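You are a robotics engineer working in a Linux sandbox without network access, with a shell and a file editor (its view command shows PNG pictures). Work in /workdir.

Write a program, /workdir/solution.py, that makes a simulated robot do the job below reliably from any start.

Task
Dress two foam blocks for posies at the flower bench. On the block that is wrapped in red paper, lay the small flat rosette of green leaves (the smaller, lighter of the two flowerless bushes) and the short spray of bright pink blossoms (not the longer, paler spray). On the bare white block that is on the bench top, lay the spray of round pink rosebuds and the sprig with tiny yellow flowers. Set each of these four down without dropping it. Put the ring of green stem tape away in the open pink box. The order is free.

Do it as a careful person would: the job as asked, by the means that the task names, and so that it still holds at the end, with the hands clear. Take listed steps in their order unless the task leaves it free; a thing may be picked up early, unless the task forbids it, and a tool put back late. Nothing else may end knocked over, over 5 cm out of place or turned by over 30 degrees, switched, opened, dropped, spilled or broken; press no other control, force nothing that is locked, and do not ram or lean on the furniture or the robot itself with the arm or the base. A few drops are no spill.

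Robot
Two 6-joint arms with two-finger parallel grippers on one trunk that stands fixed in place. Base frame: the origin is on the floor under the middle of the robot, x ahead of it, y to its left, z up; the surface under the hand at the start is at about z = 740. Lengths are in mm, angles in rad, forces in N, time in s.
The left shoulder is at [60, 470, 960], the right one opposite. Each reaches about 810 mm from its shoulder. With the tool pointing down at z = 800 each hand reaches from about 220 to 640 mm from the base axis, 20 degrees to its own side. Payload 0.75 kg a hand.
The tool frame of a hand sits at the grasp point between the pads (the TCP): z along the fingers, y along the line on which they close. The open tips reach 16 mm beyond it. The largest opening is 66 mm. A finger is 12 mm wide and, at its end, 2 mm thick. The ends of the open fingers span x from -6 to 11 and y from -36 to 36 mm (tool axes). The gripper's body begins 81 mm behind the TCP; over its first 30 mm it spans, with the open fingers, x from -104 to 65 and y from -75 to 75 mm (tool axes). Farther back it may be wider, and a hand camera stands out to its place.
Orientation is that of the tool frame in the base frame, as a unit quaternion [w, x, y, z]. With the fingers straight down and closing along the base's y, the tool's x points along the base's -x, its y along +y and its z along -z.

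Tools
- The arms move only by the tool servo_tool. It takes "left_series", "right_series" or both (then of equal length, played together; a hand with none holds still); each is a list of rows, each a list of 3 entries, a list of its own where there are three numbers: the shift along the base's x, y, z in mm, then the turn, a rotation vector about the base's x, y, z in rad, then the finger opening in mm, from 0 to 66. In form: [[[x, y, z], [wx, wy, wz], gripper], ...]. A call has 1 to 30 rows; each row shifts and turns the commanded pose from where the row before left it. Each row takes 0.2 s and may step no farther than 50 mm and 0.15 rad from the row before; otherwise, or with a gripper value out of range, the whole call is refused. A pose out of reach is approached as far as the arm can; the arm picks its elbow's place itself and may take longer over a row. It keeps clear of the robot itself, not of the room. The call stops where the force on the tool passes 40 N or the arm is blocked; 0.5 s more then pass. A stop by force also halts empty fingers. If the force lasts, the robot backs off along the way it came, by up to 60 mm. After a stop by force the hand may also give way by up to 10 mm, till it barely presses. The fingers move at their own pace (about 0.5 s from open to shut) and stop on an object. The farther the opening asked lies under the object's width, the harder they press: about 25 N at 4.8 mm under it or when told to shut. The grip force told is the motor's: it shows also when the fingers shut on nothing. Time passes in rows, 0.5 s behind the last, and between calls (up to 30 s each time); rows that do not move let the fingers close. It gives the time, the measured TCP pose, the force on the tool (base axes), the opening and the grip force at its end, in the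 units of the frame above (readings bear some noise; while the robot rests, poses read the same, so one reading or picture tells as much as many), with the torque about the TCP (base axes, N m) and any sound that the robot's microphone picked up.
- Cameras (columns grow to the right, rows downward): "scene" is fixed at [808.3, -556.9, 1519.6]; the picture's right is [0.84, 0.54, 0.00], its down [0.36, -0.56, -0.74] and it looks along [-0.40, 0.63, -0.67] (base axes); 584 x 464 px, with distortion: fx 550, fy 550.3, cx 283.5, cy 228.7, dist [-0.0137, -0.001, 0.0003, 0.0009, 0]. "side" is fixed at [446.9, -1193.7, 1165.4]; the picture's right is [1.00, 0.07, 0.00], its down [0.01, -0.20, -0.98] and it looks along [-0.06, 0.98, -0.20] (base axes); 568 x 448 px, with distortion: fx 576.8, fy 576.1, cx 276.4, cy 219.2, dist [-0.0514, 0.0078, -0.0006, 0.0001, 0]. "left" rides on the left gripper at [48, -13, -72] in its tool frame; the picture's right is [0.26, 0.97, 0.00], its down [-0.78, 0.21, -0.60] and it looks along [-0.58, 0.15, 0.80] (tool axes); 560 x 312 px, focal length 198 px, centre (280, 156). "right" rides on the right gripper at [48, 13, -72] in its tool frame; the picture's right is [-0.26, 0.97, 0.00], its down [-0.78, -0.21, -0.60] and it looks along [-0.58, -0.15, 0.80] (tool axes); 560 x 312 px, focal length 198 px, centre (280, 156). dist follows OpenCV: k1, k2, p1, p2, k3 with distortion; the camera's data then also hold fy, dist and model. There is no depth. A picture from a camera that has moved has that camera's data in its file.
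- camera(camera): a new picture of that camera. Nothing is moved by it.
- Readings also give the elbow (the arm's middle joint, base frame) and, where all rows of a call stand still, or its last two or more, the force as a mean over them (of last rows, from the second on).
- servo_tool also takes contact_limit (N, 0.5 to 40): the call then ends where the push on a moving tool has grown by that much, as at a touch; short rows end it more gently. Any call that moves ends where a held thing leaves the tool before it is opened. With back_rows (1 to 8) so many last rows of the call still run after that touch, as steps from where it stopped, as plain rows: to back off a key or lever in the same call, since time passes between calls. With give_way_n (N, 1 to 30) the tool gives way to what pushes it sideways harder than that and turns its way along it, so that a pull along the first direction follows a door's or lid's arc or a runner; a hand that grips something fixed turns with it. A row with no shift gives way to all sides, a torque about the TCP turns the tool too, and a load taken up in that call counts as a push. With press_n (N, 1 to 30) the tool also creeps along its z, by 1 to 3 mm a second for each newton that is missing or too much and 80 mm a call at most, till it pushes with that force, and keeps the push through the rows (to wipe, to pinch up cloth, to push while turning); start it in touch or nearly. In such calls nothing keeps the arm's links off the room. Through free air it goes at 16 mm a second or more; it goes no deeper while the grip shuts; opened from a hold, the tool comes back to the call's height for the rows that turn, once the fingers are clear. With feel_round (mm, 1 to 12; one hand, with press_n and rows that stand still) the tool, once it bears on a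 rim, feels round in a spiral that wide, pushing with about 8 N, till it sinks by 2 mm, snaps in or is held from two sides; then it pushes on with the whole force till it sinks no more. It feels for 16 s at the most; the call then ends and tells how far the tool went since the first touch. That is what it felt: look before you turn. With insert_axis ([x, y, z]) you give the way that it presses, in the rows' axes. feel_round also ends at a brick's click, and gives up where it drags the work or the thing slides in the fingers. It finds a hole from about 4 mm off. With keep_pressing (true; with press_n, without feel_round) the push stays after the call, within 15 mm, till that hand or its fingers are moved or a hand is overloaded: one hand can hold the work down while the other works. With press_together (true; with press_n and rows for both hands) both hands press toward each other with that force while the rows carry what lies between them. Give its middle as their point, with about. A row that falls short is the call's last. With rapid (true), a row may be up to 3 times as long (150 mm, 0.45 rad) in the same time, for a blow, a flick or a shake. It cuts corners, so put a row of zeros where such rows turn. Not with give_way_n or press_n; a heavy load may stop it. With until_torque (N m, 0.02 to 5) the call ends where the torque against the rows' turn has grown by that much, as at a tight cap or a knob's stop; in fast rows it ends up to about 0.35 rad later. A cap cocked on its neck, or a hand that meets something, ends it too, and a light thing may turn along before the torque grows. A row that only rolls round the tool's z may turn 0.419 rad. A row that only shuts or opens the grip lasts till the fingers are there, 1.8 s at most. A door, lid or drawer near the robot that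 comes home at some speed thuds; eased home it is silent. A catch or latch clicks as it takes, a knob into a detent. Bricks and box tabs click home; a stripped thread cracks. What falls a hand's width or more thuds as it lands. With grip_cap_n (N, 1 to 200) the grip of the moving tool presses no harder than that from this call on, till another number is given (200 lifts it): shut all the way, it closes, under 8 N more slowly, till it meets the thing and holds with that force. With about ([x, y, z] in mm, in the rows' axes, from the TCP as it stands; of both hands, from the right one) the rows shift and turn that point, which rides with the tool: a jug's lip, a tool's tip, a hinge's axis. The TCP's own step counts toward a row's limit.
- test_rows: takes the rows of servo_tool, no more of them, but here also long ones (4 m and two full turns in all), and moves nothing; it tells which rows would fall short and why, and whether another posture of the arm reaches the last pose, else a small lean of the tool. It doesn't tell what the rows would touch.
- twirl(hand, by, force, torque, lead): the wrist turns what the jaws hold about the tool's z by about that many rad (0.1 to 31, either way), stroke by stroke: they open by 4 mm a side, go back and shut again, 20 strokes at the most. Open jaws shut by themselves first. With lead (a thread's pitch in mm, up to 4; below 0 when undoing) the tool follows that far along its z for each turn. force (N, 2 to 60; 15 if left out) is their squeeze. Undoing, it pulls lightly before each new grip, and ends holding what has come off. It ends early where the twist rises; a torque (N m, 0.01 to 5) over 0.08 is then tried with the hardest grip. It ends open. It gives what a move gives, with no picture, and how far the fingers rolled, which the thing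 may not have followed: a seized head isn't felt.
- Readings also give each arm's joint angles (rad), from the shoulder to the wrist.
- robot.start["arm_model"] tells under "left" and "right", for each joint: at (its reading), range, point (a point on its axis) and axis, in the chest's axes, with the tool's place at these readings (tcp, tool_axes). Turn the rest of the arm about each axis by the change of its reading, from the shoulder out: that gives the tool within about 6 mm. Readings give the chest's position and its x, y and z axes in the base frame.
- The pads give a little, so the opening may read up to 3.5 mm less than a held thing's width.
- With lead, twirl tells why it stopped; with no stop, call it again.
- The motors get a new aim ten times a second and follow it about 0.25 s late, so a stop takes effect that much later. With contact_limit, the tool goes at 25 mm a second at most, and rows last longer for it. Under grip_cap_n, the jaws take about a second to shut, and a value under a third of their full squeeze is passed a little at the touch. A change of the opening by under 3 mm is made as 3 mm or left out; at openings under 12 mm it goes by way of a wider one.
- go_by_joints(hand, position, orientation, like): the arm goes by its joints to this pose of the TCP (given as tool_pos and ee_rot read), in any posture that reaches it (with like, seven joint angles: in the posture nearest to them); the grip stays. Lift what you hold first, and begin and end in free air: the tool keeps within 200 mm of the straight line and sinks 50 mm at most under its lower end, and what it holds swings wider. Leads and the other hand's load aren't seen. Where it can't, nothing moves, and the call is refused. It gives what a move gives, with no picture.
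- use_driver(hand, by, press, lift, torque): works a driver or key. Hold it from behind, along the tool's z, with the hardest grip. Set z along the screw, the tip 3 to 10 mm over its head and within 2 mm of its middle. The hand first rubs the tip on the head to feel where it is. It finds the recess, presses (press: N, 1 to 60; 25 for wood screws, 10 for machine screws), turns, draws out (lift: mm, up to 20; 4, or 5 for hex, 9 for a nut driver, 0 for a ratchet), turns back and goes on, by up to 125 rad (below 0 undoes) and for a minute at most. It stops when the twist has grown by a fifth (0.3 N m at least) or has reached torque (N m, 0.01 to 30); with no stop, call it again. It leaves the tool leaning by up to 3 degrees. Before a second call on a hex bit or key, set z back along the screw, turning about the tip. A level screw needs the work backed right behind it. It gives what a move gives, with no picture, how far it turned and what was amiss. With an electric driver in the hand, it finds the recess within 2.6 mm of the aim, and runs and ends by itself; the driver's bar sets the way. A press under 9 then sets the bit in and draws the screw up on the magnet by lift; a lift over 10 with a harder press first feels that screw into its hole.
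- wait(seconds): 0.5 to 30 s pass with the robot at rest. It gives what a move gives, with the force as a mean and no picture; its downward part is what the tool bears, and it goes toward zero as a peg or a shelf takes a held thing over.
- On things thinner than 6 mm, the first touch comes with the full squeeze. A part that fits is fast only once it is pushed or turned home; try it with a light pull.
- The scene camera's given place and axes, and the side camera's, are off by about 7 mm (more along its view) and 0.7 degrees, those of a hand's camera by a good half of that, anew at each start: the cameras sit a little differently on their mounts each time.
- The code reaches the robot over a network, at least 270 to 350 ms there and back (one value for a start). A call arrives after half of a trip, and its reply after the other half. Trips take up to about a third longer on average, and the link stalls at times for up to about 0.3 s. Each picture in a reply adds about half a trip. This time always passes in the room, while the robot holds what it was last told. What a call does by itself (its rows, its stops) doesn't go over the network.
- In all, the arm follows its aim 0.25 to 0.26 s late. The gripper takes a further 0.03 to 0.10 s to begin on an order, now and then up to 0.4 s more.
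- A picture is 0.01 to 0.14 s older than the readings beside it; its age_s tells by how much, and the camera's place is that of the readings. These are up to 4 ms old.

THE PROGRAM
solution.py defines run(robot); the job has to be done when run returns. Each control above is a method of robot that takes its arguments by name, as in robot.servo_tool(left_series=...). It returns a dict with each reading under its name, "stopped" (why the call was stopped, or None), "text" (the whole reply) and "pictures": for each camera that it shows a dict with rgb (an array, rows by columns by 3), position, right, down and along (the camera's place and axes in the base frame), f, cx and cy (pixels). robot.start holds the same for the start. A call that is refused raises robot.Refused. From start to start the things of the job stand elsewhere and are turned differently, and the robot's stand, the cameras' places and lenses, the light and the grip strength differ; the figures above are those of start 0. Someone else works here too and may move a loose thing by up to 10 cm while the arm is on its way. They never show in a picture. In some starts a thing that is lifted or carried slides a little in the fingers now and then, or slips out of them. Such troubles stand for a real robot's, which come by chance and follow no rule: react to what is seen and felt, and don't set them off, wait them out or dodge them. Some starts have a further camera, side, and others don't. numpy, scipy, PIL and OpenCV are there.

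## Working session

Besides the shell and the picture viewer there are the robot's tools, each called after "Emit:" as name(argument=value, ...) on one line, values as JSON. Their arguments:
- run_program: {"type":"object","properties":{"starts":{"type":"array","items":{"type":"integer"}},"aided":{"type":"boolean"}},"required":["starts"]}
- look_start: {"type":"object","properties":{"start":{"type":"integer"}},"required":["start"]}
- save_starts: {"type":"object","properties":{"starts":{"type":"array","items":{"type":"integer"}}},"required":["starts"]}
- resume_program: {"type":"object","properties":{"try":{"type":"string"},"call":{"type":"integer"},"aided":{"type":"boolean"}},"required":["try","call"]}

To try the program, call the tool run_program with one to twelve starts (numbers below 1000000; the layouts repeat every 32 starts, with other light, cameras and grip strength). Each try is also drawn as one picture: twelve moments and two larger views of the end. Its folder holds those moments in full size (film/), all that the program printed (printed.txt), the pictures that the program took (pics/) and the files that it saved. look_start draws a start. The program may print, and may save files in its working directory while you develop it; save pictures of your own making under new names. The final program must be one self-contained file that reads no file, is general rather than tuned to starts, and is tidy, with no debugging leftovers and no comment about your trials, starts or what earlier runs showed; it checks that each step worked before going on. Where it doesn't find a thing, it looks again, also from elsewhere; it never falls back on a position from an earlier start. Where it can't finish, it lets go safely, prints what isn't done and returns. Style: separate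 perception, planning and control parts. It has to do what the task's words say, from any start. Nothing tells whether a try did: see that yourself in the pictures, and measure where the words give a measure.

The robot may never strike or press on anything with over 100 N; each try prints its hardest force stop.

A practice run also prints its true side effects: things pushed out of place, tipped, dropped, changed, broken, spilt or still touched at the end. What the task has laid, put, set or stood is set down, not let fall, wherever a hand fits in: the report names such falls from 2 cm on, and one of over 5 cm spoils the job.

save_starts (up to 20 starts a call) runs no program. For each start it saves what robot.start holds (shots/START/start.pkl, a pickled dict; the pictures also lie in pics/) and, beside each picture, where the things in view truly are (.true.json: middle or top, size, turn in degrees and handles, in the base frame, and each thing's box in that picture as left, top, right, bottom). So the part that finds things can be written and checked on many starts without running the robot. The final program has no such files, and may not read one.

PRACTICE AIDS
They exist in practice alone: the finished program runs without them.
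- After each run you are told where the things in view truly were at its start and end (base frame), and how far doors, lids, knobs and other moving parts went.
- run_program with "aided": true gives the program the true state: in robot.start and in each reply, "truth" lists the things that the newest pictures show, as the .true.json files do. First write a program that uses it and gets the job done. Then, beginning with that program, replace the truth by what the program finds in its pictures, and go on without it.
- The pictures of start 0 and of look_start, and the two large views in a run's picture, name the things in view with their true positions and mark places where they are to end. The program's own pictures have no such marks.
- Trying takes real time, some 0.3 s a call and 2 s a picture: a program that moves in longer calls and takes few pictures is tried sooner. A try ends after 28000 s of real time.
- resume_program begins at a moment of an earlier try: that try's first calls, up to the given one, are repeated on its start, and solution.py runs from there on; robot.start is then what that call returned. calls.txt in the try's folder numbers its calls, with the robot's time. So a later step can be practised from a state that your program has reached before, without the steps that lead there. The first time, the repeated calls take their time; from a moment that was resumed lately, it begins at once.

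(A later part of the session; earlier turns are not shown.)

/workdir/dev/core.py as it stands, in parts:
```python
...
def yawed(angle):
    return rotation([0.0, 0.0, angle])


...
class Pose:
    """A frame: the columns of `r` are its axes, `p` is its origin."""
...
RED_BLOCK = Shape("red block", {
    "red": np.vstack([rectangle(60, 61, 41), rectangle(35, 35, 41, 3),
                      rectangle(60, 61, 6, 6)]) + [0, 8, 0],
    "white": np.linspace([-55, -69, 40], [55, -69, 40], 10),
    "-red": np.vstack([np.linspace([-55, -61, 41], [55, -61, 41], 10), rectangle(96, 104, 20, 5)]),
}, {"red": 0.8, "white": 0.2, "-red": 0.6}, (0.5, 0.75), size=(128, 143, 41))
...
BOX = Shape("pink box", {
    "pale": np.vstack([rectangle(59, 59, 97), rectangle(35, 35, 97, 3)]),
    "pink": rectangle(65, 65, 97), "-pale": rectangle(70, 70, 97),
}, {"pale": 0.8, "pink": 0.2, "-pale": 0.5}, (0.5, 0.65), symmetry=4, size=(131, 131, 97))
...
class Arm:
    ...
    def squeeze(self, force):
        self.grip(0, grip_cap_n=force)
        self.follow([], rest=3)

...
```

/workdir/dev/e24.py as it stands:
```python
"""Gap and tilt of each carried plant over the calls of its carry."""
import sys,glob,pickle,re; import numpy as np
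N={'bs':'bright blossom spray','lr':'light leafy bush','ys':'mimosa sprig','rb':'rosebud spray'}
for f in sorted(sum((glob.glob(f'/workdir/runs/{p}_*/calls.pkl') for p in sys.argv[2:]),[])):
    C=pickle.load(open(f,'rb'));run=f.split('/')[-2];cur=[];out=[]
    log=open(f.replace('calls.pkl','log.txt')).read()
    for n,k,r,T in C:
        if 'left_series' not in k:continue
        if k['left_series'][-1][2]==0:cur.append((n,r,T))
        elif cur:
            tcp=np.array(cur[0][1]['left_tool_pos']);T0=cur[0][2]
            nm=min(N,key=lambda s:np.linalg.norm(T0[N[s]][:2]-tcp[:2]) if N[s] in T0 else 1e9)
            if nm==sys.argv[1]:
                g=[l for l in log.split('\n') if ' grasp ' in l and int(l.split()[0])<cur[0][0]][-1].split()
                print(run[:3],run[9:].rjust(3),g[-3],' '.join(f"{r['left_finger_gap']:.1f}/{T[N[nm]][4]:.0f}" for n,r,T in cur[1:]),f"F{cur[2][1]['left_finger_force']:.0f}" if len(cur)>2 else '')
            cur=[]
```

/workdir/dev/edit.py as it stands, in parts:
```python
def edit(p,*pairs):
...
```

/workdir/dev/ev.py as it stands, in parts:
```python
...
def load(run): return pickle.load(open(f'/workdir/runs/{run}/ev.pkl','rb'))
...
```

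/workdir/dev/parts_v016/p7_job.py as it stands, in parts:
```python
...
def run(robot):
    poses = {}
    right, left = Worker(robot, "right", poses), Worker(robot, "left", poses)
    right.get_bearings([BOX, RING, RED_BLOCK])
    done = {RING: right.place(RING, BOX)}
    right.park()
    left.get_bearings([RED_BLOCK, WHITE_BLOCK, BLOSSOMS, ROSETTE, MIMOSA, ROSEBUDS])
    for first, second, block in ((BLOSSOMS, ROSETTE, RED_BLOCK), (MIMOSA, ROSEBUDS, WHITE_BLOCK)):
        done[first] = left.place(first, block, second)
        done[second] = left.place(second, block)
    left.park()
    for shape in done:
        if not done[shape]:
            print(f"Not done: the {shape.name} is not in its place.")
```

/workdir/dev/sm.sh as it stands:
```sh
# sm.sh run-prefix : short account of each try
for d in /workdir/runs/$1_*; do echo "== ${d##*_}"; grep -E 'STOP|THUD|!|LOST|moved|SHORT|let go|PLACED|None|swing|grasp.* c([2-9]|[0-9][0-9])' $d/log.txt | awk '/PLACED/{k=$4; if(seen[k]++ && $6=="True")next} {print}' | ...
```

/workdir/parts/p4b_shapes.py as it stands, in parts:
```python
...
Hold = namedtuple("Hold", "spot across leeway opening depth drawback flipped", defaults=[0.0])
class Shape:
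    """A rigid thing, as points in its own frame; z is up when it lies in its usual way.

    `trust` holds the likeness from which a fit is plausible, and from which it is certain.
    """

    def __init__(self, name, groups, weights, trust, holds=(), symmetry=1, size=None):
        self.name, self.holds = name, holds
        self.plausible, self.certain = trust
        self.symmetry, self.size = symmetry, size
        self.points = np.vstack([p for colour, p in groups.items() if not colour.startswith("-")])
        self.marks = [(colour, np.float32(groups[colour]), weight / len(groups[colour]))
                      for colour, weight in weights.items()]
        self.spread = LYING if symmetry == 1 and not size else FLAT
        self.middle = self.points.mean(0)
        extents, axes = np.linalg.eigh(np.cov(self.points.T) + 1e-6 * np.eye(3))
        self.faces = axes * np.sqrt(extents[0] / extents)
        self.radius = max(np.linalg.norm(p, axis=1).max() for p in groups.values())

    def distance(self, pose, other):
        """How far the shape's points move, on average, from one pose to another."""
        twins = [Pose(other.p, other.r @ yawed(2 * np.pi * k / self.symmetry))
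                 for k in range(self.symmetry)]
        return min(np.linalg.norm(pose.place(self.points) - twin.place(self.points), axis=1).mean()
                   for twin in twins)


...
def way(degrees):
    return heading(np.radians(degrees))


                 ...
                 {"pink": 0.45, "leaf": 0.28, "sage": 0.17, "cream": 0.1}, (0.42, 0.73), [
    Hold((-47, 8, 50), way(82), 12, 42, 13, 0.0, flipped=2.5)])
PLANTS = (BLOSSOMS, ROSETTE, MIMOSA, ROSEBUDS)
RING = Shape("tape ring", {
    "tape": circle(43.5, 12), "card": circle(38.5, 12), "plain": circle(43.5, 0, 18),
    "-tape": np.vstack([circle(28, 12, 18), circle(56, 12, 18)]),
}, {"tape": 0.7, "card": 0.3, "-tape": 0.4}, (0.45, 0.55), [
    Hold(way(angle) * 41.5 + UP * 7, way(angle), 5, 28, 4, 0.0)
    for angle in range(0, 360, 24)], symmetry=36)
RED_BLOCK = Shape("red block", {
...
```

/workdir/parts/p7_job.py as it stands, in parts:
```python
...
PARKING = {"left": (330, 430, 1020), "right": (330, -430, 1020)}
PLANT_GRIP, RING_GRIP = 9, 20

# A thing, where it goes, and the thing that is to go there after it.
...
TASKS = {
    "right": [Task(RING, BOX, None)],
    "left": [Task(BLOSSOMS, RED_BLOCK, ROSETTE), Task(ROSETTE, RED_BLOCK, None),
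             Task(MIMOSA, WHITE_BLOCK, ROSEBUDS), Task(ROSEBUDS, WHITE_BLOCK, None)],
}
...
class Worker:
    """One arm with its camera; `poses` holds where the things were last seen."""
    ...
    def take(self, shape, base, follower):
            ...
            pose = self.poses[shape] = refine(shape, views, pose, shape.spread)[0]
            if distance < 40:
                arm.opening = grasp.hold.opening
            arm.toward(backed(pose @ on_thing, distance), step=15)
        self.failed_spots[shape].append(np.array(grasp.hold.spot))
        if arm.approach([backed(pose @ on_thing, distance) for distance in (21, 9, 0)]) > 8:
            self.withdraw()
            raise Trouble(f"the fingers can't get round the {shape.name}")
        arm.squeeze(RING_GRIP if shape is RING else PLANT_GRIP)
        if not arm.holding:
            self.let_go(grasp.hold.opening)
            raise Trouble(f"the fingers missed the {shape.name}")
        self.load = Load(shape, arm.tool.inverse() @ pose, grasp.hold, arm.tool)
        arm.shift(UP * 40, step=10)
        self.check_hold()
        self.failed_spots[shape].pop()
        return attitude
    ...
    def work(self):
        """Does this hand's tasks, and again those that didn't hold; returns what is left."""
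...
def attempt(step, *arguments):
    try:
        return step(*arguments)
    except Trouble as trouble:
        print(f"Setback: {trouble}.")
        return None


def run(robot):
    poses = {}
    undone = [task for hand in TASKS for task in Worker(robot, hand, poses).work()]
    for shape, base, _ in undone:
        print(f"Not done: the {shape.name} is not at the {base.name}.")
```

Emit:
run_program(starts=[93,94,96,98], aided=true)

```text
start 93: the program ran to its end; ended at 707 s after 385 calls; force stops 0; side effects: none; picture: runs/027_start93/film.png
truly, at the start (base frame, mm): light leafy bush middle [285.0, 300.0, 766.0], turned 177.0 degrees; wrapped foam block middle [383.0, 80.0, 761.0], turned -111.0 degrees; rosebud spray middle [389.0, 526.0, 756.0], turned -57.0 degrees; foam block middle [440.0, 240.0, 763.0], turned -90.0 degrees; mimosa sprig middle [590.0, 68.0, 759.0], turned -91.0 degrees; bright blossom spray middle [735.0, 270.0, 766.0], turned -90.0 degrees; green stem tape middle [366.0, -144.0, 746.0], turned 94.0 degrees; gift box middle [351.0, -326.0, 788.0], turned 66.0 degrees
truly, at the end (base frame, mm): light leafy bush middle [285.0, 300.0, 766.0], turned 177.0 degrees; wrapped foam block middle [383.0, 80.0, 761.0], turned -111.0 degrees; rosebud spray middle [389.0, 526.0, 756.0], turned -57.0 degrees; foam block middle [440.0, 240.0, 763.0], turned -90.0 degrees; mimosa sprig middle [590.0, 68.0, 759.0], turned -91.0 degrees; bright blossom spray middle [730.0, 267.0, 766.0], turned -98.0 degrees; green stem tape middle [366.0, -144.0, 746.0], turned 94.0 degrees; gift box middle [351.0, -326.0, 788.0], turned 66.0 degrees; pale blossom spray middle [825.0, 211.0, 773.0], turned -101.0 degrees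; lily stem middle [815.0, 158.0, 802.0], turned -100.0 degrees; red wrapping square middle [729.0, 122.0, 740.0], its own corners [[684.0, 209.0, 740.0], [618.0, 87.0, 740.0], [784.0, 26.0, 740.0], [832.0, 167.0, 740.0]], 100% lying open; peony bud stem middle [828.0, 324.0, 780.0], turned -89.0 degrees; narrow tape roll middle [737.0, 116.0, 747.0], turned -96.0 degrees; free end of the tape middle [742.0, 115.0, 747.0], its own corners [[702.0, 142.0, 741.0], [702.0, 142.0, 752.0], [695.0, 108.0, 752.0], [695.0, 108.0, 741.0]], 36% lying open; white rose spray middle [875.0, 199.0, 843.0], turned -107.0 degrees; dark leafy bush middle [885.0, 243.0, 793.0], turned -88.0 degrees

start 94: the program ran to its end; ended at 689 s after 360 calls; force stops 0; side effects: none; picture: runs/027_start94/film.png
truly, at the start (base frame, mm): light leafy bush middle [281.0, 234.0, 766.0], turned 0.0 degrees; wrapped foam block middle [399.0, 80.0, 761.0], turned -1.0 degrees; rosebud spray middle [412.0, 434.0, 756.0], turned -124.0 degrees; foam block middle [436.0, 231.0, 763.0], turned -95.0 degrees; mimosa sprig middle [590.0, 68.0, 759.0], turned -91.0 degrees; bright blossom spray middle [735.0, 270.0, 766.0], turned -90.0 degrees; green stem tape middle [367.0, -123.0, 746.0], turned -100.0 degrees; gift box middle [362.0, -261.0, 788.0], turned 177.0 degrees; black paper offcut middle [607.0, -97.0, 744.0], its own corners [[533.0, -40.0, 756.0], [550.0, -154.0, 751.0], [675.0, -178.0, 741.0], [669.0, -15.0, 740.0]], 100% lying open; short maroon offcut middle [636.0, -109.0, 742.0], its own corners [[595.0, -81.0, 742.0], [580.0, -156.0, 748.0], [691.0, -184.0, 741.0], [678.0, -15.0, 740.0]], 100% lying open; gold wrapping sheet middle [587.0, -273.0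, 747.0], its own corners [[499.0, -201.0, 750.0], [515.0, -362.0, 740.0], [674.0, -348.0, 740.0], [660.0, -184.0, 740.0]], 100% lying open
truly, at the end (base frame, mm): light leafy bush middle [281.0, 234.0, 766.0], turned 0.0 degrees; wrapped foam block middle [399.0, 80.0, 761.0], turned -1.0 degrees; rosebud spray middle [412.0, 434.0, 756.0], turned -124.0 degrees; foam block middle [436.0, 231.0, 763.0], turned -95.0 degrees; mimosa sprig middle [590.0, 68.0, 759.0], turned -91.0 degrees; bright blossom spray middle [734.0, 269.0, 766.0], turned -106.0 degrees; green stem tape middle [367.0, -123.0, 746.0], turned -100.0 degrees; gift box middle [362.0, -261.0, 788.0], turned 177.0 degrees; pale blossom spray middle [823.0, 213.0, 773.0], turned -100.0 degrees; lily stem middle [823.0, 159.0, 804.0], turned -85.0 degrees; narrow tape roll middle [735.0, 129.0, 748.0], turned -81.0 degrees; free end of the tape middle [740.0, 129.0, 748.0], its own corners [[694.0, 144.0, 741.0], [694.0, 144.0, 753.0], [696.0, 109.0, 755.0], [696.0, 109.0, 743.0]], 36% lying open; red wrapping square middle [726.0, 126.0, 740.0], its own corners [[670.0, 206.0, 740.0], [620.0, 77.0, 740.0], [792.0, 38.0, 740.0], [823.0, 184.0, 740.0]], 100% lying open; peony bud stem middle [829.0, 324.0, 780.0], turned -88.0 degrees; white rose spray middle [875.0, 200.0, 842.0], turned -107.0 degrees; dark leafy bush middle [885.0, 243.0, 793.0], turned -89.0 degrees

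start 96: the program ran to its end; ended at 617 s after 309 calls; force stops 2, the hardest at 40 N; side effects: blossom is still touched; picture: runs/027_start96/film.png
truly, at the start (base frame, mm): light leafy bush middle [251.0, 204.0, 766.0], turned -178.0 degrees; wrapped foam block middle [309.0, 29.0, 761.0], turned -107.0 degrees; rosebud spray middle [397.0, 442.0, 758.0], turned 163.0 degrees; foam block middle [390.0, 190.0, 763.0], turned -90.0 degrees; mimosa sprig middle [539.0, 18.0, 760.0], turned -94.0 degrees; bright blossom spray middle [685.0, 219.0, 766.0], turned -90.0 degrees; green stem tape middle [229.0, -212.0, 746.0], turned -84.0 degrees; gift box middle [370.0, -270.0, 788.0], turned -90.0 degrees; black paper offcut middle [557.0, -147.0, 744.0], its own corners [[483.0, -90.0, 756.0], [500.0, -205.0, 751.0], [625.0, -229.0, 741.0], [619.0, -65.0, 740.0]], 100% lying open; short maroon offcut middle [586.0, -159.0, 742.0], its own corners [[545.0, -131.0, 742.0], [530.0, -206.0, 748.0], [641.0, -234.0, 741.0], [628.0, -65.0, 740.0]], 100% lying open; gold wrapping sheet middle [537.0, -323.0, 747.0], its own corners [[449.0, -251.0, 750.0], [465.0, -412.0, 740.0], [624.0, -398.0, 740.0], [610.0, -234.0, 740.0]], 100% lying open
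truly, at the end (base frame, mm): light leafy bush middle [251.0, 204.0, 766.0], turned -178.0 degrees; wrapped foam block middle [309.0, 29.0, 761.0], turned -107.0 degrees; rosebud spray middle [397.0, 442.0, 758.0], turned 163.0 degrees; foam block middle [390.0, 190.0, 763.0], turned -90.0 degrees; mimosa sprig middle [539.0, 18.0, 760.0], turned -94.0 degrees; bright blossom spray middle [656.0, 199.0, 889.0], turned -118.0 degrees; green stem tape middle [229.0, -212.0, 746.0], turned -84.0 degrees; gift box middle [370.0, -270.0, 788.0], turned -90.0 degrees; pale blossom spray middle [770.0, 160.0, 772.0], turned -102.0 degrees; lily stem middle [768.0, 106.0, 801.0], turned -96.0 degrees; narrow tape roll middle [686.0, 70.0, 747.0], turned -91.0 degrees; red wrapping square middle [676.0, 75.0, 740.0], its own corners [[621.0, 156.0, 740.0], [569.0, 28.0, 740.0], [741.0, -14.0, 740.0], [774.0, 131.0, 740.0]], 100% lying open; white rose spray middle [825.0, 150.0, 843.0], turned -107.0 degrees; free end of the tape middle [691.0, 70.0, 747.0], its own corners [[648.0, 92.0, 741.0], [648.0, 92.0, 752.0], [644.0, 58.0, 753.0], [644.0, 58.0, 741.0]], 34% lying open; peony bud stem middle [783.0, 277.0, 780.0], turned -87.0 degrees; dark leafy bush middle [835.0, 193.0, 793.0], turned -88.0 degrees

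start 98: the program ran to its end; ended at 895 s after 468 calls; force stops 10, the hardest at 40 N; side effects: none; picture: runs/027_start98/film.png
truly, at the start (base frame, mm): light leafy bush middle [277.0, 283.0, 766.0], turned -90.0 degrees; wrapped foam block middle [350.0, 64.0, 761.0], turned -45.0 degrees; rosebud spray middle [365.0, 497.0, 756.0], turned -82.0 degrees; foam block middle [442.0, 276.0, 763.0], turned 169.0 degrees; mimosa sprig middle [590.0, 68.0, 759.0], turned -91.0 degrees; bright blossom spray middle [735.0, 270.0, 766.0], turned -90.0 degrees; green stem tape middle [340.0, -118.0, 746.0], turned 103.0 degrees; gift box middle [317.0, -289.0, 788.0], turned 38.0 degrees; black paper offcut middle [607.0, -97.0, 744.0], its own corners [[533.0, -40.0, 756.0], [550.0, -154.0, 751.0], [675.0, -178.0, 741.0], [669.0, -15.0, 740.0]], 100% lying open; short maroon offcut middle [636.0, -109.0, 742.0], its own corners [[595.0, -81.0, 742.0], [580.0, -156.0, 748.0], [691.0, -184.0, 741.0], [678.0, -15.0, 740.0]], 100% lying open; gold wrapping sheet middle [587.0, -273.0, 747.0], its own corners [[499.0, -201.0, 750.0], [515.0, -362.0, 740.0], [674.0, -348.0, 740.0], [660.0, -184.0, 740.0]], 100% lying open
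truly, at the end (base frame, mm): light leafy bush middle [277.0, 283.0, 766.0], turned -90.0 degrees; wrapped foam block middle [350.0, 64.0, 761.0], turned -45.0 degrees; rosebud spray middle [365.0, 497.0, 756.0], turned -82.0 degrees; foam block middle [442.0, 276.0, 763.0], turned 169.0 degrees; mimosa sprig middle [590.0, 68.0, 759.0], turned -91.0 degrees; bright blossom spray middle [748.0, 224.0, 766.0], turned -111.0 degrees; green stem tape middle [340.0, -118.0, 746.0], turned 103.0 degrees; gift box middle [317.0, -289.0, 788.0], turned 38.0 degrees; lily stem middle [818.0, 161.0, 805.0], turned -87.0 degrees; pale blossom spray middle [821.0, 213.0, 773.0], turned -101.0 degrees; red wrapping square middle [728.0, 121.0, 740.0], its own corners [[688.0, 210.0, 740.0], [615.0, 92.0, 740.0], [777.0, 22.0, 741.0], [834.0, 159.0, 740.0]], 100% lying open; narrow tape roll middle [737.0, 115.0, 747.0], turned -99.0 degrees; peony bud stem middle [828.0, 324.0, 780.0], turned -88.0 degrees; free end of the tape middle [742.0, 114.0, 747.0], its own corners [[703.0, 142.0, 741.0], [703.0, 142.0, 752.0], [694.0, 109.0, 753.0], [694.0, 109.0, 741.0]], 34% lying open; white rose spray middle [875.0, 199.0, 841.0], turned -107.0 degrees; dark leafy bush middle [885.0, 243.0, 793.0], turned -89.0 degrees
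```

```bash
cd /workdir; for s in 93 94 96 98; do sed "s/^/$s /" runs/027_start$s/holds.txt; done | sort -k2,2n -k3,3n -k4,4n -k5,5n | cut -c1-100 | sed 's/ back \([-0-9]*,[-0-9]*,[-0-9]*\).*/ \1/'; grep -h STOP runs/027_start9[68]/log.txt | cut -c1-90 | head -8
```

```text
93 74 -47 15 9 az78 sl-1 tip -40,7,35 gap10.1>8.7 t10 -15,-19,0
94 74 -47 15 9 az71 sl-1 tip -40,3,37 gap10.8>9.0 t18 -2,13,0
96 74 -47 15 9 az75 sl-2 tip -41,5,35 gap12.1>8.1 t11 -3,6,0
98 74 -47 15 9 az77 sl-3 tip -40,5,35 gap10.0>9.0 t15 0,10,0
93 82 -52 10 9 az78 sl-1 tip -46,6,42 gap12.0>9.9 t15 -2,3,0
94 82 -52 10 9 the fingers missed the blossom spray
96 82 -52 10 9 az80 sl-1 tip -46,5,40 gap10.4>7.8 t14 1,-3,0
98 82 -52 10 9 az82 sl2 tip -48,5,39 gap7.8>5.3 t39 20,-51,0
93 82 -52 14 9 az79 sl1 tip -45,6,37 gap11.3>7.8 t20 -8,31,0
94 82 -52 14 9 az78 sl1 tip -43,5,37 gap11.1>9.0 t14 -13,57,-1
96 82 -52 14 9 az85 sl1 tip -47,7,37 gap10.8>8.6 t18 9,2,0
98 82 -52 14 9 az81 sl1 tip -44,5,37 gap10.5>7.7 t20 -3,-5,0
93 82 -52 18 9 az84 sl2 tip -42,6,36 gap10.6>7.4 t11 3,8,0
94 82 -52 18 9 az78 sl0 tip -43,5,34 gap9.6>5.4 t37 2,-58,1
96 82 -52 18 9 az81 sl1 tip -45,7,33 gap9.7>7.3 t11 3,1,0
98 82 -52 18 9 az84 sl-0 tip -41,6,35 gap9.2>6.3 t11 1,-28,0
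93 82 -47 10 9 az79 sl-1 tip -44,6,39 gap12.2>7.6 t30 20,-49,0
94 82 -47 10 9 az85 sl0 tip -41,7,40 gap10.2>9.0 t13 -2,24,1
98 82 -47 10 9 az84 sl-1 tip -40,8,42 gap10.5>8.3 t14 -4,-5,0
93 82 -47 14 6 az84 sl2 tip -40,7,37 gap11.5>10.3 t13 1,3,0
94 82 -47 14 6 az84 sl-2 tip -41,8,36 gap12.3>11.1 t15 0,2,0
96 82 -47 14 6 az83 sl1 tip -42,10,33 gap10.8>7.9 t11 -1,4,0
98 82 -47 14 6 az81 sl3 tip -40,4,37 gap12.2>10.9 t16 -1,0,0
93 82 -47 14 9 az83 sl2 tip -42,7,37 gap11.5>9.2 t11 0,15,0
94 82 -47 14 9 az82 sl2 tip -38,7,37 gap10.8>7.8 t19 5,30,-2
96 82 -47 14 9 az82 sl1 tip -41,7,37 gap10.1>9.1 t12 -11,4,0
98 82 -47 14 9 az83 sl2 tip -39,6,36 gap9.9>7.3 t12 -8,22,0
93 82 -47 14 15 az84 sl1 tip -40,7,37 gap7.6>6.9 t16 -2,8,0
94 82 -47 14 15 az79 sl2 tip -40,8,37 gap8.1>6.0 t35 3,-34,2
96 82 -47 14 15 az82 sl1 tip -41,6,39 gap7.5>6.6 t24 -27,-25,123
98 82 -47 14 15 az82 sl-3 tip -40,6,38 gap8.0>7.7 t12 -1,18,0
93 82 -47 18 9 az78 sl-0 tip -38,6,36 gap10.3>9.2 t11 -6,4,0
94 82 -47 18 9 az82 sl1 tip -39,7,34 gap9.9>7.5 t10 -9,14,0
96 82 -47 18 9 az80 sl-3 tip -40,6,34 gap9.9>6.5 t11 -4,-6,0
98 82 -47 18 9 az86 sl-1 tip -37,8,36 gap9.7>7.1 t10 1,-2,0
93 82 -42 10 9 az82 sl2 tip -36,10,39 gap10.1>9.0 t9 -5,-1,0
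94 82 -42 10 9 az79 sl0 tip -37,7,40 gap10.2>6.9 t31 -2,-7,0
98 82 -42 10 9 az85 sl-2 tip -35,6,41 gap10.4>8.3 t11 -12,-7,0
93 82 -42 14 9 az85 sl2 tip -36,7,37 gap10.1>6.9 t10 -3,-23,0
94 82 -42 14 9 az80 sl2 tip -36,7,36 gap10.5>8.1 t13 7,-4,0
96 82 -42 14 9 az82 sl-3 tip -37,7,36 gap11.2>9.0 t23 -6,9,-16
98 82 -42 14 9 az82 sl3 tip -33,10,37 gap9.4>6.8 t7 12,-16,0
93 82 -42 18 9 az77 sl-1 tip -33,7,32 gap8.5>7.4 t11 1,3,0
94 82 -42 18 9 az84 sl-2 tip -33,8,34 gap9.3>7.8 t10 6,-5,0
96 82 -42 18 9 az82 sl1 tip -35,8,31 gap12.3>5.9 t15 10,-12,16
98 82 -42 18 9 az81 sl-3 tip -33,8,34 gap8.8>6.3 t9 7,-6,0
93 90 -47 15 9 az91 sl-1 tip -39,10,35 gap8.5>7.6 t11 11,14,0
94 90 -47 15 9 az92 sl-2 tip -39,7,37 gap9.9>7.2 t21 2,-17,0
98 90 -47 15 9 az90 sl3 tip -41,10,36 gap8.8>7.8 t10 1,24,0
 16 t45   STOP stopped in row 3 (left hand): the force on the tool passed its limit at 40 
 19 t50   STOP stopped in row 8 (left hand): the force on the tool passed its limit at 40 
  9 t18   STOP stopped in row 15 (left hand): the arm was blocked (hand on the other arm);
 10 t20   STOP stopped in row 7 (left hand): the arm was blocked (hand on the other arm); 
 11 t22   STOP stopped in row 9 (left hand): the arm was blocked (hand on the other arm); 
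 22 t51   STOP stopped in row 14 (left hand): the force on the tool passed its limit at 40
 23 t53   STOP stopped in row 7 (left hand): the force on the tool passed its limit at 40 
 24 t56   STOP stopped in row 7 (left hand): the force on the tool passed its limit at 40 
```

```bash
cd /workdir; cat > dev/t1.py <<'E'
from edit import edit
edit('parts/p4b_shapes.py',
('''    `trust` holds the likeness from which a fit is plausible, and from which it is certain.
''','''    `trust` holds the likeness from which a fit is plausible, and from which it is certain;
    `grip` is the force (N) with which the thing is held.
'''),
('''trust, holds=(), symmetry=1, size=None):
        self.name, self.holds = name, holds
''','''trust, holds=(), grip=9, symmetry=1, size=None):
        self.name, self.holds, self.grip = name, holds, grip
'''),
('Hold((-47, 8, 50), way(82), 12, 42, 13, 0.0, flipped=2.5)])','Hold((-46, 8, 50), way(82), 12, 42, 16, 0.0, flipped=2.5)], grip=6)'),
('for angle in range(0, 360, 24)], symmetry=36)','for angle in range(0, 360, 24)], grip=20, symmetry=36)'))
edit('parts/p7_job.py',
('PLANT_GRIP, RING_GRIP = 9, 20\n',''),
('arm.squeeze(RING_GRIP if shape is RING else PLANT_GRIP)','arm.squeeze(shape.grip)'),
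('''    undone = [task for hand in TASKS for task in Worker(robot, hand, poses).work()]
    for shape, base, _ in undone:
''','''    right, left = Worker(robot, "right", poses), Worker(robot, "left", poses)
    attempt(left.park)
    for shape, base, _ in right.work() + left.work():
'''))
E
cd dev; python3 t1.py; cd ..; sh dev/mk.sh; cp dev/sol_spy.py solution.py; OMP_NUM_THREADS=1 python3 dev/mock.py 0 2>&1 | tail -5 | cut -c1-200
```

```text
0 220 t424 cpu23 -5,15,55 25,-35,55 -15,-25,60 -10,40,67 []
```

Emit:
run_program(starts=[90,93,94,96,98,78,102,103], aided=true)

```text
start 90: the program ran to its end; ended at 492 s after 216 calls; force stops 0; side effects: none; picture: runs/028_start90/film.png
truly, at the start (base frame, mm): light leafy bush middle [256.0, 212.0, 766.0], turned -173.0 degrees; wrapped foam block middle [336.0, -20.0, 761.0], turned -63.0 degrees; rosebud spray middle [391.0, 477.0, 756.0], turned 70.0 degrees; foam block middle [398.0, 173.0, 763.0], turned 178.0 degrees; mimosa sprig middle [540.0, 18.0, 759.0], turned -91.0 degrees; bright blossom spray middle [685.0, 220.0, 766.0], turned -90.0 degrees; green stem tape middle [230.0, -170.0, 746.0], turned -90.0 degrees; gift box middle [281.0, -324.0, 788.0], turned 67.0 degrees; black paper offcut middle [557.0, -147.0, 744.0], its own corners [[483.0, -90.0, 756.0], [500.0, -204.0, 751.0], [625.0, -228.0, 741.0], [619.0, -65.0, 740.0]], 100% lying open; red wrapping square middle [676.0, 76.0, 740.0], its own corners [[621.0, 156.0, 740.0], [570.0, 27.0, 740.0], [742.0, -13.0, 740.0], [773.0, 133.0, 740.0]], 100% lying open
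truly, at the end (base frame, mm): light leafy bush middle [377.0, -29.0, 814.0], turned 145.0 degrees; wrapped foam block middle [336.0, -19.0, 761.0], turned -64.0 degrees; rosebud spray middle [385.0, 205.0, 806.0], turned 122.0 degrees; foam block middle [398.0, 173.0, 763.0], turned 178.0 degrees; mimosa sprig middle [374.0, 150.0, 802.0], turned 41.0 degrees; bright blossom spray middle [328.0, -1.0, 806.0], turned -117.0 degrees; green stem tape middle [277.0, -332.0, 750.0], turned -11.0 degrees; gift box middle [281.0, -324.0, 788.0], turned 67.0 degrees; gold wrapping sheet middle [537.0, -323.0, 747.0], its own corners [[449.0, -251.0, 750.0], [465.0, -412.0, 740.0], [624.0, -398.0, 740.0], [610.0, -234.0, 740.0]], 100% lying open; small grey offcut middle [590.0, -393.0, 747.0], its own corners [[567.0, -328.0, 754.0], [572.0, -396.0, 745.0], [612.0, -504.0, 741.0], [610.0, -343.0, 753.0]], 100% lying open; long grey sheet middle [658.0, -408.0, 744.0], its own corners [[504.0, -302.0, 753.0], [476.0, -449.0, 740.0], [812.0, -514.0, 738.0], [840.0, -366.0, 747.0]], 100% lying open; gold-edged maroon offcut middle [679.0, -352.0, 749.0], its own corners [[529.0, -213.0, 748.0], [505.0, -380.0, 747.0], [844.0, -446.0, 742.0], [837.0, -368.0, 751.0]], 100% lying open

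start 93: the program ran to its end; ended at 499 s after 216 calls; force stops 0; side effects: none; picture: runs/028_start93/film.png
truly, at the start (base frame, mm): light leafy bush middle [285.0, 300.0, 766.0], turned 177.0 degrees; wrapped foam block middle [383.0, 80.0, 761.0], turned -111.0 degrees; rosebud spray middle [389.0, 526.0, 756.0], turned -57.0 degrees; foam block middle [440.0, 240.0, 763.0], turned -90.0 degrees; mimosa sprig middle [590.0, 68.0, 759.0], turned -91.0 degrees; bright blossom spray middle [735.0, 270.0, 766.0], turned -90.0 degrees; green stem tape middle [366.0, -144.0, 746.0], turned 94.0 degrees; gift box middle [351.0, -326.0, 788.0], turned 66.0 degrees
truly, at the end (base frame, mm): light leafy bush middle [426.0, 80.0, 816.0], turned 171.0 degrees; wrapped foam block middle [382.0, 80.0, 761.0], turned -112.0 degrees; rosebud spray middle [462.0, 250.0, 807.0], turned 43.0 degrees; foam block middle [440.0, 240.0, 763.0], turned -90.0 degrees; mimosa sprig middle [413.0, 262.0, 802.0], turned -37.0 degrees; bright blossom spray middle [367.0, 94.0, 807.0], turned -86.0 degrees; green stem tape middle [343.0, -336.0, 750.0], turned -76.0 degrees; gift box middle [350.0, -326.0, 788.0], turned 66.0 degrees; gold wrapping sheet middle [587.0, -273.0, 747.0], its own corners [[499.0, -201.0, 750.0], [515.0, -362.0, 740.0], [674.0, -348.0, 740.0], [660.0, -184.0, 740.0]], 100% lying open; small grey offcut middle [640.0, -343.0, 747.0], its own corners [[617.0, -278.0, 754.0], [622.0, -346.0, 745.0], [662.0, -454.0, 741.0], [660.0, -293.0, 753.0]], 100% lying open

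start 94: the program ran to its end; ended at 542 s after 227 calls; force stops 0; side effects: none; picture: runs/028_start94/film.png
truly, at the start (base frame, mm): light leafy bush middle [281.0, 234.0, 766.0], turned 0.0 degrees; wrapped foam block middle [399.0, 80.0, 761.0], turned -1.0 degrees; rosebud spray middle [412.0, 434.0, 756.0], turned -124.0 degrees; foam block middle [436.0, 231.0, 763.0], turned -95.0 degrees; mimosa sprig middle [590.0, 68.0, 759.0], turned -91.0 degrees; bright blossom spray middle [735.0, 270.0, 766.0], turned -90.0 degrees; green stem tape middle [367.0, -123.0, 746.0], turned -100.0 degrees; gift box middle [362.0, -261.0, 788.0], turned 177.0 degrees; black paper offcut middle [607.0, -97.0, 744.0], its own corners [[533.0, -40.0, 756.0], [550.0, -154.0, 751.0], [675.0, -178.0, 741.0], [669.0, -15.0, 740.0]], 100% lying open; short maroon offcut middle [636.0, -109.0, 742.0], its own corners [[595.0, -81.0, 742.0], [580.0, -156.0, 748.0], [691.0, -184.0, 741.0], [678.0, -15.0, 740.0]], 100% lying open; gold wrapping sheet middle [587.0, -273.0, 747.0], its own corners [[499.0, -201.0, 750.0], [515.0, -362.0, 740.0], [674.0, -348.0, 740.0], [660.0, -184.0, 740.0]], 100% lying open
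truly, at the end (base frame, mm): light leafy bush middle [414.0, 52.0, 809.0], turned 99.0 degrees; wrapped foam block middle [398.0, 81.0, 761.0], turned -1.0 degrees; rosebud spray middle [469.0, 241.0, 801.0], turned 13.0 degrees; foam block middle [436.0, 231.0, 763.0], turned -95.0 degrees; mimosa sprig middle [409.0, 257.0, 802.0], turned -46.0 degrees; bright blossom spray middle [401.0, 103.0, 807.0], turned -155.0 degrees; green stem tape middle [367.0, -263.0, 750.0], turned -77.0 degrees; gift box middle [362.0, -261.0, 788.0], turned 177.0 degrees; gold wrapping sheet middle [587.0, -273.0, 747.0], its own corners [[499.0, -201.0, 750.0], [515.0, -362.0, 740.0], [674.0, -348.0, 740.0], [660.0, -184.0, 740.0]], 100% lying open; small grey offcut middle [640.0, -343.0, 747.0], its own corners [[617.0, -278.0, 754.0], [622.0, -346.0, 745.0], [662.0, -454.0, 741.0], [660.0, -293.0, 753.0]], 100% lying open

start 96: the program ran to its end; ended at 526 s after 225 calls; force stops 0; side effects: none; picture: runs/028_start96/film.png
truly, at the start (base frame, mm): light leafy bush middle [251.0, 204.0, 766.0], turned -178.0 degrees; wrapped foam block middle [309.0, 29.0, 761.0], turned -107.0 degrees; rosebud spray middle [397.0, 442.0, 758.0], turned 163.0 degrees; foam block middle [390.0, 190.0, 763.0], turned -90.0 degrees; mimosa sprig middle [539.0, 18.0, 760.0], turned -94.0 degrees; bright blossom spray middle [685.0, 219.0, 766.0], turned -90.0 degrees; green stem tape middle [229.0, -212.0, 746.0], turned -84.0 degrees; gift box middle [370.0, -270.0, 788.0], turned -90.0 degrees; black paper offcut middle [557.0, -147.0, 744.0], its own corners [[483.0, -90.0, 756.0], [500.0, -205.0, 751.0], [625.0, -229.0, 741.0], [619.0, -65.0,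 740.0]], 100% lying open; short maroon offcut middle [586.0, -159.0, 742.0], its own corners [[545.0, -131.0, 742.0], [530.0, -206.0, 748.0], [641.0, -234.0, 741.0], [628.0, -65.0, 740.0]], 100% lying open; gold wrapping sheet middle [537.0, -323.0, 747.0], its own corners [[449.0, -251.0, 750.0], [465.0, -412.0, 740.0], [624.0, -398.0, 740.0], [610.0, -234.0, 740.0]], 100% lying open
truly, at the end (base frame, mm): light leafy bush middle [348.0, 47.0, 808.0], turned 173.0 degrees; wrapped foam block middle [307.0, 32.0, 761.0], turned -108.0 degrees; rosebud spray middle [403.0, 209.0, 801.0], turned 38.0 degrees; foam block middle [383.0, 191.0, 763.0], turned -90.0 degrees; mimosa sprig middle [352.0, 219.0, 802.0], turned -36.0 degrees; bright blossom spray middle [290.0, 43.0, 807.0], turned -77.0 degrees; green stem tape middle [362.0, -282.0, 750.0], turned -132.0 degrees; gift box middle [370.0, -270.0, 788.0], turned -90.0 degrees; gold wrapping sheet middle [537.0, -323.0, 747.0], its own corners [[449.0, -251.0, 750.0], [465.0, -412.0, 740.0], [624.0, -398.0, 740.0], [610.0, -234.0, 740.0]], 100% lying open; small grey offcut middle [590.0, -393.0, 747.0], its own corners [[567.0, -328.0, 754.0], [571.0, -396.0, 745.0], [612.0, -504.0, 741.0], [610.0, -343.0, 753.0]], 100% lying open; long grey sheet middle [658.0, -408.0, 744.0], its own corners [[504.0, -302.0, 753.0], [476.0, -449.0, 740.0], [812.0, -514.0, 738.0], [840.0, -366.0, 747.0]], 100% lying open; gold-edged maroon offcut middle [679.0, -352.0, 749.0], its own corners [[529.0, -213.0, 748.0], [505.0, -380.0, 747.0], [844.0, -446.0, 742.0], [837.0, -369.0, 751.0]], 100% lying open; square maroon offcut middle [656.0, -295.0, 750.0], its own corners [[647.0, -221.0, 741.0], [582.0, -274.0, 750.0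], [665.0, -384.0, 751.0], [731.0, -301.0, 752.0]], 100% lying open

start 98: the program ran to its end; ended at 475 s after 211 calls; force stops 0; side effects: none; picture: runs/028_start98/film.png
truly, at the start (base frame, mm): light leafy bush middle [277.0, 283.0, 766.0], turned -90.0 degrees; wrapped foam block middle [350.0, 64.0, 761.0], turned -45.0 degrees; rosebud spray middle [365.0, 497.0, 756.0], turned -82.0 degrees; foam block middle [442.0, 276.0, 763.0], turned 169.0 degrees; mimosa sprig middle [590.0, 68.0, 759.0], turned -91.0 degrees; bright blossom spray middle [735.0, 270.0, 766.0], turned -90.0 degrees; green stem tape middle [340.0, -118.0, 746.0], turned 103.0 degrees; gift box middle [317.0, -289.0, 788.0], turned 38.0 degrees; black paper offcut middle [607.0, -97.0, 744.0], its own corners [[533.0, -40.0, 756.0], [550.0, -154.0, 751.0], [675.0, -178.0, 741.0], [669.0, -15.0, 740.0]], 100% lying open; short maroon offcut middle [636.0, -109.0, 742.0], its own corners [[595.0, -81.0, 742.0], [580.0, -156.0, 748.0], [691.0, -184.0, 741.0], [678.0, -15.0, 740.0]], 100% lying open; gold wrapping sheet middle [587.0, -273.0, 747.0], its own corners [[499.0, -201.0, 750.0], [515.0, -362.0, 740.0], [674.0, -348.0, 740.0], [660.0, -184.0, 740.0]], 100% lying open
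truly, at the end (base frame, mm): light leafy bush middle [328.0, 17.0, 813.0], turned 65.0 degrees; wrapped foam block middle [351.0, 64.0, 761.0], turned -46.0 degrees; rosebud spray middle [468.0, 282.0, 800.0], turned -94.0 degrees; foam block middle [442.0, 276.0, 763.0], turned 169.0 degrees; mimosa sprig middle [415.0, 264.0, 802.0], turned 41.0 degrees; bright blossom spray middle [363.0, 74.0, 807.0], turned 157.0 degrees; green stem tape middle [316.0, -290.0, 750.0], turned -28.0 degrees; gift box middle [317.0, -289.0, 788.0], turned 39.0 degrees; gold wrapping sheet middle [587.0, -273.0, 747.0], its own corners [[499.0, -201.0, 750.0], [515.0, -362.0, 740.0], [674.0, -348.0, 740.0], [660.0, -184.0, 740.0]], 100% lying open; small grey offcut middle [640.0, -343.0, 747.0], its own corners [[617.0, -278.0, 754.0], [622.0, -346.0, 745.0], [662.0, -454.0, 741.0], [660.0, -293.0, 753.0]], 100% lying open

start 78: the program ran to its end; ended at 489 s after 222 calls; force stops 0; side effects: none; picture: runs/028_start78/film.png
truly, at the start (base frame, mm): light leafy bush middle [277.0, 283.0, 766.0], turned -90.0 degrees; wrapped foam block middle [323.0, 101.0, 761.0], turned -111.0 degrees; rosebud spray middle [371.0, 511.0, 756.0], turned 116.0 degrees; foam block middle [440.0, 322.0, 763.0], turned 178.0 degrees; mimosa sprig middle [590.0, 68.0, 759.0], turned -91.0 degrees; bright blossom spray middle [735.0, 269.0, 766.0], turned -90.0 degrees; green stem tape middle [311.0, -73.0, 746.0], turned -170.0 degrees; gift box middle [341.0, -235.0, 788.0], turned 142.0 degrees; black paper offcut middle [607.0, -97.0, 744.0], its own corners [[533.0, -40.0, 756.0], [550.0, -155.0, 751.0], [675.0, -179.0, 741.0], [669.0, -15.0, 740.0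]], 100% lying open; short maroon offcut middle [636.0, -109.0, 742.0], its own corners [[595.0, -81.0, 742.0], [580.0, -156.0, 748.0], [691.0, -184.0, 741.0], [678.0, -15.0, 740.0]], 100% lying open; gold wrapping sheet middle [587.0, -273.0, 747.0], its own corners [[499.0, -201.0, 750.0], [515.0, -362.0, 740.0], [674.0, -348.0, 740.0], [660.0, -184.0, 740.0]], 100% lying open
truly, at the end (base frame, mm): light leafy bush middle [283.0, 103.0, 807.0], turned -25.0 degrees; wrapped foam block middle [320.0, 107.0, 761.0], turned -110.0 degrees; rosebud spray middle [398.0, 318.0, 802.0], turned 95.0 degrees; foam block middle [440.0, 322.0, 763.0], turned 178.0 degrees; mimosa sprig middle [459.0, 340.0, 802.0], turned -125.0 degrees; bright blossom spray middle [346.0, 105.0, 806.0], turned 93.0 degrees; green stem tape middle [342.0, -232.0, 750.0], turned 21.0 degrees; gift box middle [341.0, -235.0, 788.0], turned 142.0 degrees; gold wrapping sheet middle [587.0, -273.0, 747.0], its own corners [[499.0, -201.0, 750.0], [515.0, -362.0, 740.0], [674.0, -348.0, 740.0], [660.0, -184.0, 740.0]], 100% lying open; small grey offcut middle [640.0, -343.0, 747.0], its own corners [[617.0, -278.0, 754.0], [621.0, -346.0, 745.0], [662.0, -454.0, 741.0], [660.0, -293.0, 753.0]], 100% lying open
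truly, parts that move: tool drawer slides from 0 (shut) to 300 (open) mm: 0 at the start, 0 to 0 on the way, 0 at the end

start 102: the program ran to its end; ended at 492 s after 219 calls; force stops 0; side effects: none; picture: runs/028_start102/film.png
truly, at the start (base frame, mm): light leafy bush middle [277.0, 283.0, 766.0], turned -90.0 degrees; wrapped foam block middle [380.0, 47.0, 761.0], turned -56.0 degrees; rosebud spray middle [431.0, 504.0, 756.0], turned -126.0 degrees; foam block middle [435.0, 238.0, 763.0], turned -91.0 degrees; mimosa sprig middle [590.0, 68.0, 759.0], turned -91.0 degrees; bright blossom spray middle [735.0, 269.0, 766.0], turned -90.0 degrees; green stem tape middle [280.0, -120.0, 746.0], turned -90.0 degrees; gift box middle [360.0, -280.0, 788.0], turned -34.0 degrees; black paper offcut middle [607.0, -97.0, 744.0], its own corners [[533.0, -40.0, 756.0], [550.0, -155.0, 751.0], [675.0, -179.0, 741.0], [669.0, -15.0, 740.0]], 100% lying open; short maroon offcut middle [636.0, -109.0, 742.0], its own corners [[595.0, -81.0, 742.0], [580.0, -156.0, 748.0], [691.0, -184.0, 741.0], [678.0, -15.0, 740.0]], 100% lying open; gold wrapping sheet middle [587.0, -273.0, 747.0], its own corners [[499.0, -201.0, 750.0], [515.0, -362.0, 740.0], [674.0, -348.0, 740.0], [660.0, -184.0, 740.0]], 100% lying open
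truly, at the end (base frame, mm): light leafy bush middle [419.0, 40.0, 807.0], turned 150.0 degrees; wrapped foam block middle [380.0, 48.0, 761.0], turned -56.0 degrees; rosebud spray middle [433.0, 204.0, 801.0], turned -171.0 degrees; foam block middle [433.0, 239.0, 763.0], turned -90.0 degrees; mimosa sprig middle [413.0, 263.0, 802.0], turned -34.0 degrees; bright blossom spray middle [368.0, 56.0, 805.0], turned -111.0 degrees; green stem tape middle [350.0, -288.0, 750.0], turned 73.0 degrees; gift box middle [360.0, -280.0, 788.0], turned -34.0 degrees; gold wrapping sheet middle [587.0, -273.0, 747.0], its own corners [[499.0, -201.0, 750.0], [515.0, -362.0, 740.0], [674.0, -348.0, 740.0], [660.0, -184.0, 740.0]], 100% lying open; small grey offcut middle [640.0, -343.0, 747.0], its own corners [[617.0, -278.0, 754.0], [621.0, -346.0, 745.0], [662.0, -454.0, 741.0], [660.0, -293.0, 753.0]], 100% lying open

start 103: the program ran to its end; ended at 473 s after 213 calls; force stops 0; side effects: none; picture: runs/028_start103/film.png
truly, at the start (base frame, mm): light leafy bush middle [277.0, 283.0, 766.0], turned -90.0 degrees; wrapped foam block middle [356.0, 75.0, 761.0], turned 172.0 degrees; rosebud spray middle [509.0, 497.0, 758.0], turned -134.0 degrees; foam block middle [435.0, 253.0, 763.0], turned 167.0 degrees; mimosa sprig middle [590.0, 68.0, 760.0], turned -91.0 degrees; bright blossom spray middle [735.0, 269.0, 766.0], turned -90.0 degrees; green stem tape middle [398.0, -110.0, 746.0], turned -154.0 degrees; gift box middle [324.0, -301.0, 788.0], turned -170.0 degrees; black paper offcut middle [607.0, -97.0, 744.0], its own corners [[533.0, -40.0, 756.0], [550.0, -155.0, 751.0], [675.0, -179.0, 741.0], [669.0, -15.0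, 740.0]], 100% lying open; short maroon offcut middle [636.0, -109.0, 742.0], its own corners [[595.0, -81.0, 742.0], [580.0, -156.0, 748.0], [691.0, -184.0, 741.0], [678.0, -15.0, 740.0]], 100% lying open; gold wrapping sheet middle [587.0, -273.0, 747.0], its own corners [[499.0, -201.0, 750.0], [515.0, -362.0, 740.0], [674.0, -348.0, 740.0], [660.0, -184.0, 740.0]], 100% lying open
truly, at the end (base frame, mm): light leafy bush middle [373.0, 44.0, 807.0], turned 102.0 degrees; wrapped foam block middle [354.0, 79.0, 761.0], turned 172.0 degrees; rosebud spray middle [423.0, 219.0, 803.0], turned -78.0 degrees; foam block middle [435.0, 253.0, 763.0], turned 167.0 degrees; mimosa sprig middle [452.0, 274.0, 802.0], turned -154.0 degrees; bright blossom spray middle [357.0, 96.0, 806.0], turned -158.0 degrees; green stem tape middle [316.0, -309.0, 750.0], turned -97.0 degrees; gift box middle [324.0, -301.0, 788.0], turned -170.0 degrees; gold wrapping sheet middle [587.0, -273.0, 747.0], its own corners [[499.0, -201.0, 750.0], [515.0, -362.0, 740.0], [674.0, -348.0, 740.0], [660.0, -184.0, 740.0]], 100% lying open; small grey offcut middle [640.0, -343.0, 747.0], its own corners [[617.0, -278.0, 754.0], [621.0, -346.0, 745.0], [662.0, -454.0, 741.0], [660.0, -293.0, 753.0]], 100% lying open
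```

```bash
cd /workdir; sh dev/sm.sh 028; python3 dev/e24.py bs 028
```

```text
== start102
90 moved? red block n1 L0.65>0.87 seen0.63 d21 | 101 g10 z811 t15 -10,-10> bs -13,-5,44 t6 | 135 g45 z816 t16 35,30> lr 28,28,46 t3 | 165 g8 z809 t26 14,17> ys -21,-22,39 t28 | 194 g26 z807 t27 -30,0> rb 35,-0,38 t16 | 
== start103
95 g10 z806 t11 5,-14> bs 0,-17,45 t8 | 128 g45 z806 t6 -20,36> lr -24,32,46 t3 | 159 g9 z805 t28 -17,-25> ys -13,-23,39 t28 | 188 g28 z807 t25 0,36> rb 4,36,40 t29 | 
== start78
98 g9 z805 t8 -4,13> bs -7,21,46 t9 | 134 g45 z804 t4 15,-37> lr 16,-33,46 t2 | 164 g9 z808 t27 17,20> ys -16,-19,39 t28 | 193 g28 z802 t26 -31,-6> rb 42,5,39 t26 | 217 moved? red block n2 L0.72>0.96 seen0.57 d9 | 
== start90
94 g10 z811 t14 -8,-10> bs -17,3,45 t7 | 124 g45 z830 t18 35,31> lr 27,32,53 t12 | 161 g9 z808 t27 -14,-27> ys 24,24,39 t28 | 191 g27 z812 t30 -9,30> rb 14,-32,43 t32 | 
== start93
95 g10 z813 t16 4,-14> bs -8,-18,46 t8 | 124 g46 z825 t30 -14,39> lr -16,41,55 t15 | 153 g10 z808 t28 14,19> ys -21,-23,39 t28 | 185 g27 z808 t27 10,-30> rb -10,22,44 t32 | 
== start94
96 g10 z813 t16 -4,16> bs 3,22,46 t9 | 128 g46 z810 t6 14,-35> lr 17,-29,48 t7 | 158 g8 z806 t24 15,19> ys -22,-26,39 t28 | 190 g8 z807 t41 6,-41> rb -13,32,38 t38 | 
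== start96
94 g8 z808 t15 6,-14> bs -6,-18,46 t8 | 130 g45 z809 t4 -25,38> lr -27,34,47 t7 | 159 g9 z807 t26 15,19> ys -24,-24,39 t28 | 188 g26 z815 t36 14,-30> rb -18,20,38 t35 | 
== start98
96 g8 z807 t10 -4,13> bs 0,15,46 t8 | 128 g46 z816 t18 20,-41> lr 18,-49,52 t15 | 157 g8 z804 t23 15,19> ys 23,18,39 t23 | 186 g27 z808 t25 -24,-5> rb -24,-11,37 t23 | 
028 102 lean31 13.8/10 12.5/14 10.7/18 10.7/22 10.7/20 10.4/13 10.4/15 10.4/17 10.4/15 10.4/15 10.4/15 10.4/15 10.4/15 F4
028 103 lean25 13.0/10 11.9/9 10.8/12 10.8/12 10.8/12 10.8/11 10.8/12 10.8/11 10.8/11 F5
028  78 lean24 12.9/10 11.1/9 9.0/15 9.0/14 9.0/12 9.0/10 9.0/10 9.0/11 9.0/11 9.0/8 9.3/10 F4
028  90 lean18 12.6/9 11.6/11 10.2/12 10.2/14 10.2/16 10.2/14 10.2/14 10.2/14 10.4/18 F5
028  93 lean24 13.1/9 11.5/12 10.1/13 10.1/15 10.1/16 10.1/15 10.1/14 10.1/16 10.1/15 F5
028  94 lean31 13.5/9 12.0/15 10.2/17 10.2/16 10.2/17 10.2/16 10.2/17 10.2/16 10.2/17 F4
028  96 lean19 12.0/10 10.2/13 8.9/13 8.8/15 8.8/16 8.8/14 8.8/14 8.8/15 8.9/15 8.9/14 F3
028  98 lean25 12.2/10 10.9/9 8.8/12 8.8/11 8.8/9 8.8/10 8.8/10 8.8/10 8.8/10 F4
```

Emit:
save_starts(starts=[90])

```text
shots/90: start.pkl, pics/000_scene.true.json, pics/000_right.true.json, pics/000_left.true.json, pics/000_side.true.json
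```

```bash
cd /workdir; sed -n '58,66p' runs/026_start90/calls.txt | cut -c1-120; cp -r parts dev/parts_v028
cat > solution.py <<'E'
import sys,pickle
sys.path.insert(0, '/workdir/dev')
import spy
from core import *
def run(robot):
    first=pickle.load(open('/workdir/shots/90/start.pkl','rb'))
    def job(r):
        r.start=first
        poses={RED_BLOCK:Pose([340,-23,740],yawed(np.radians(-63))),BOX:Pose([287,-322,740],yawed(np.radians(68)))}
        print(Worker(r,'left',poses).work())
    spy.run(robot,job)
E
```

```text
58 127.6 s camera
59 132.2 s servo_tool
60 132.5 s camera
61 136.7 s servo_tool
62 142.4 s servo_tool
63 142.8 s camera
64 146.8 s servo_tool
65 147.1 s camera
66 150.3 s servo_tool
```

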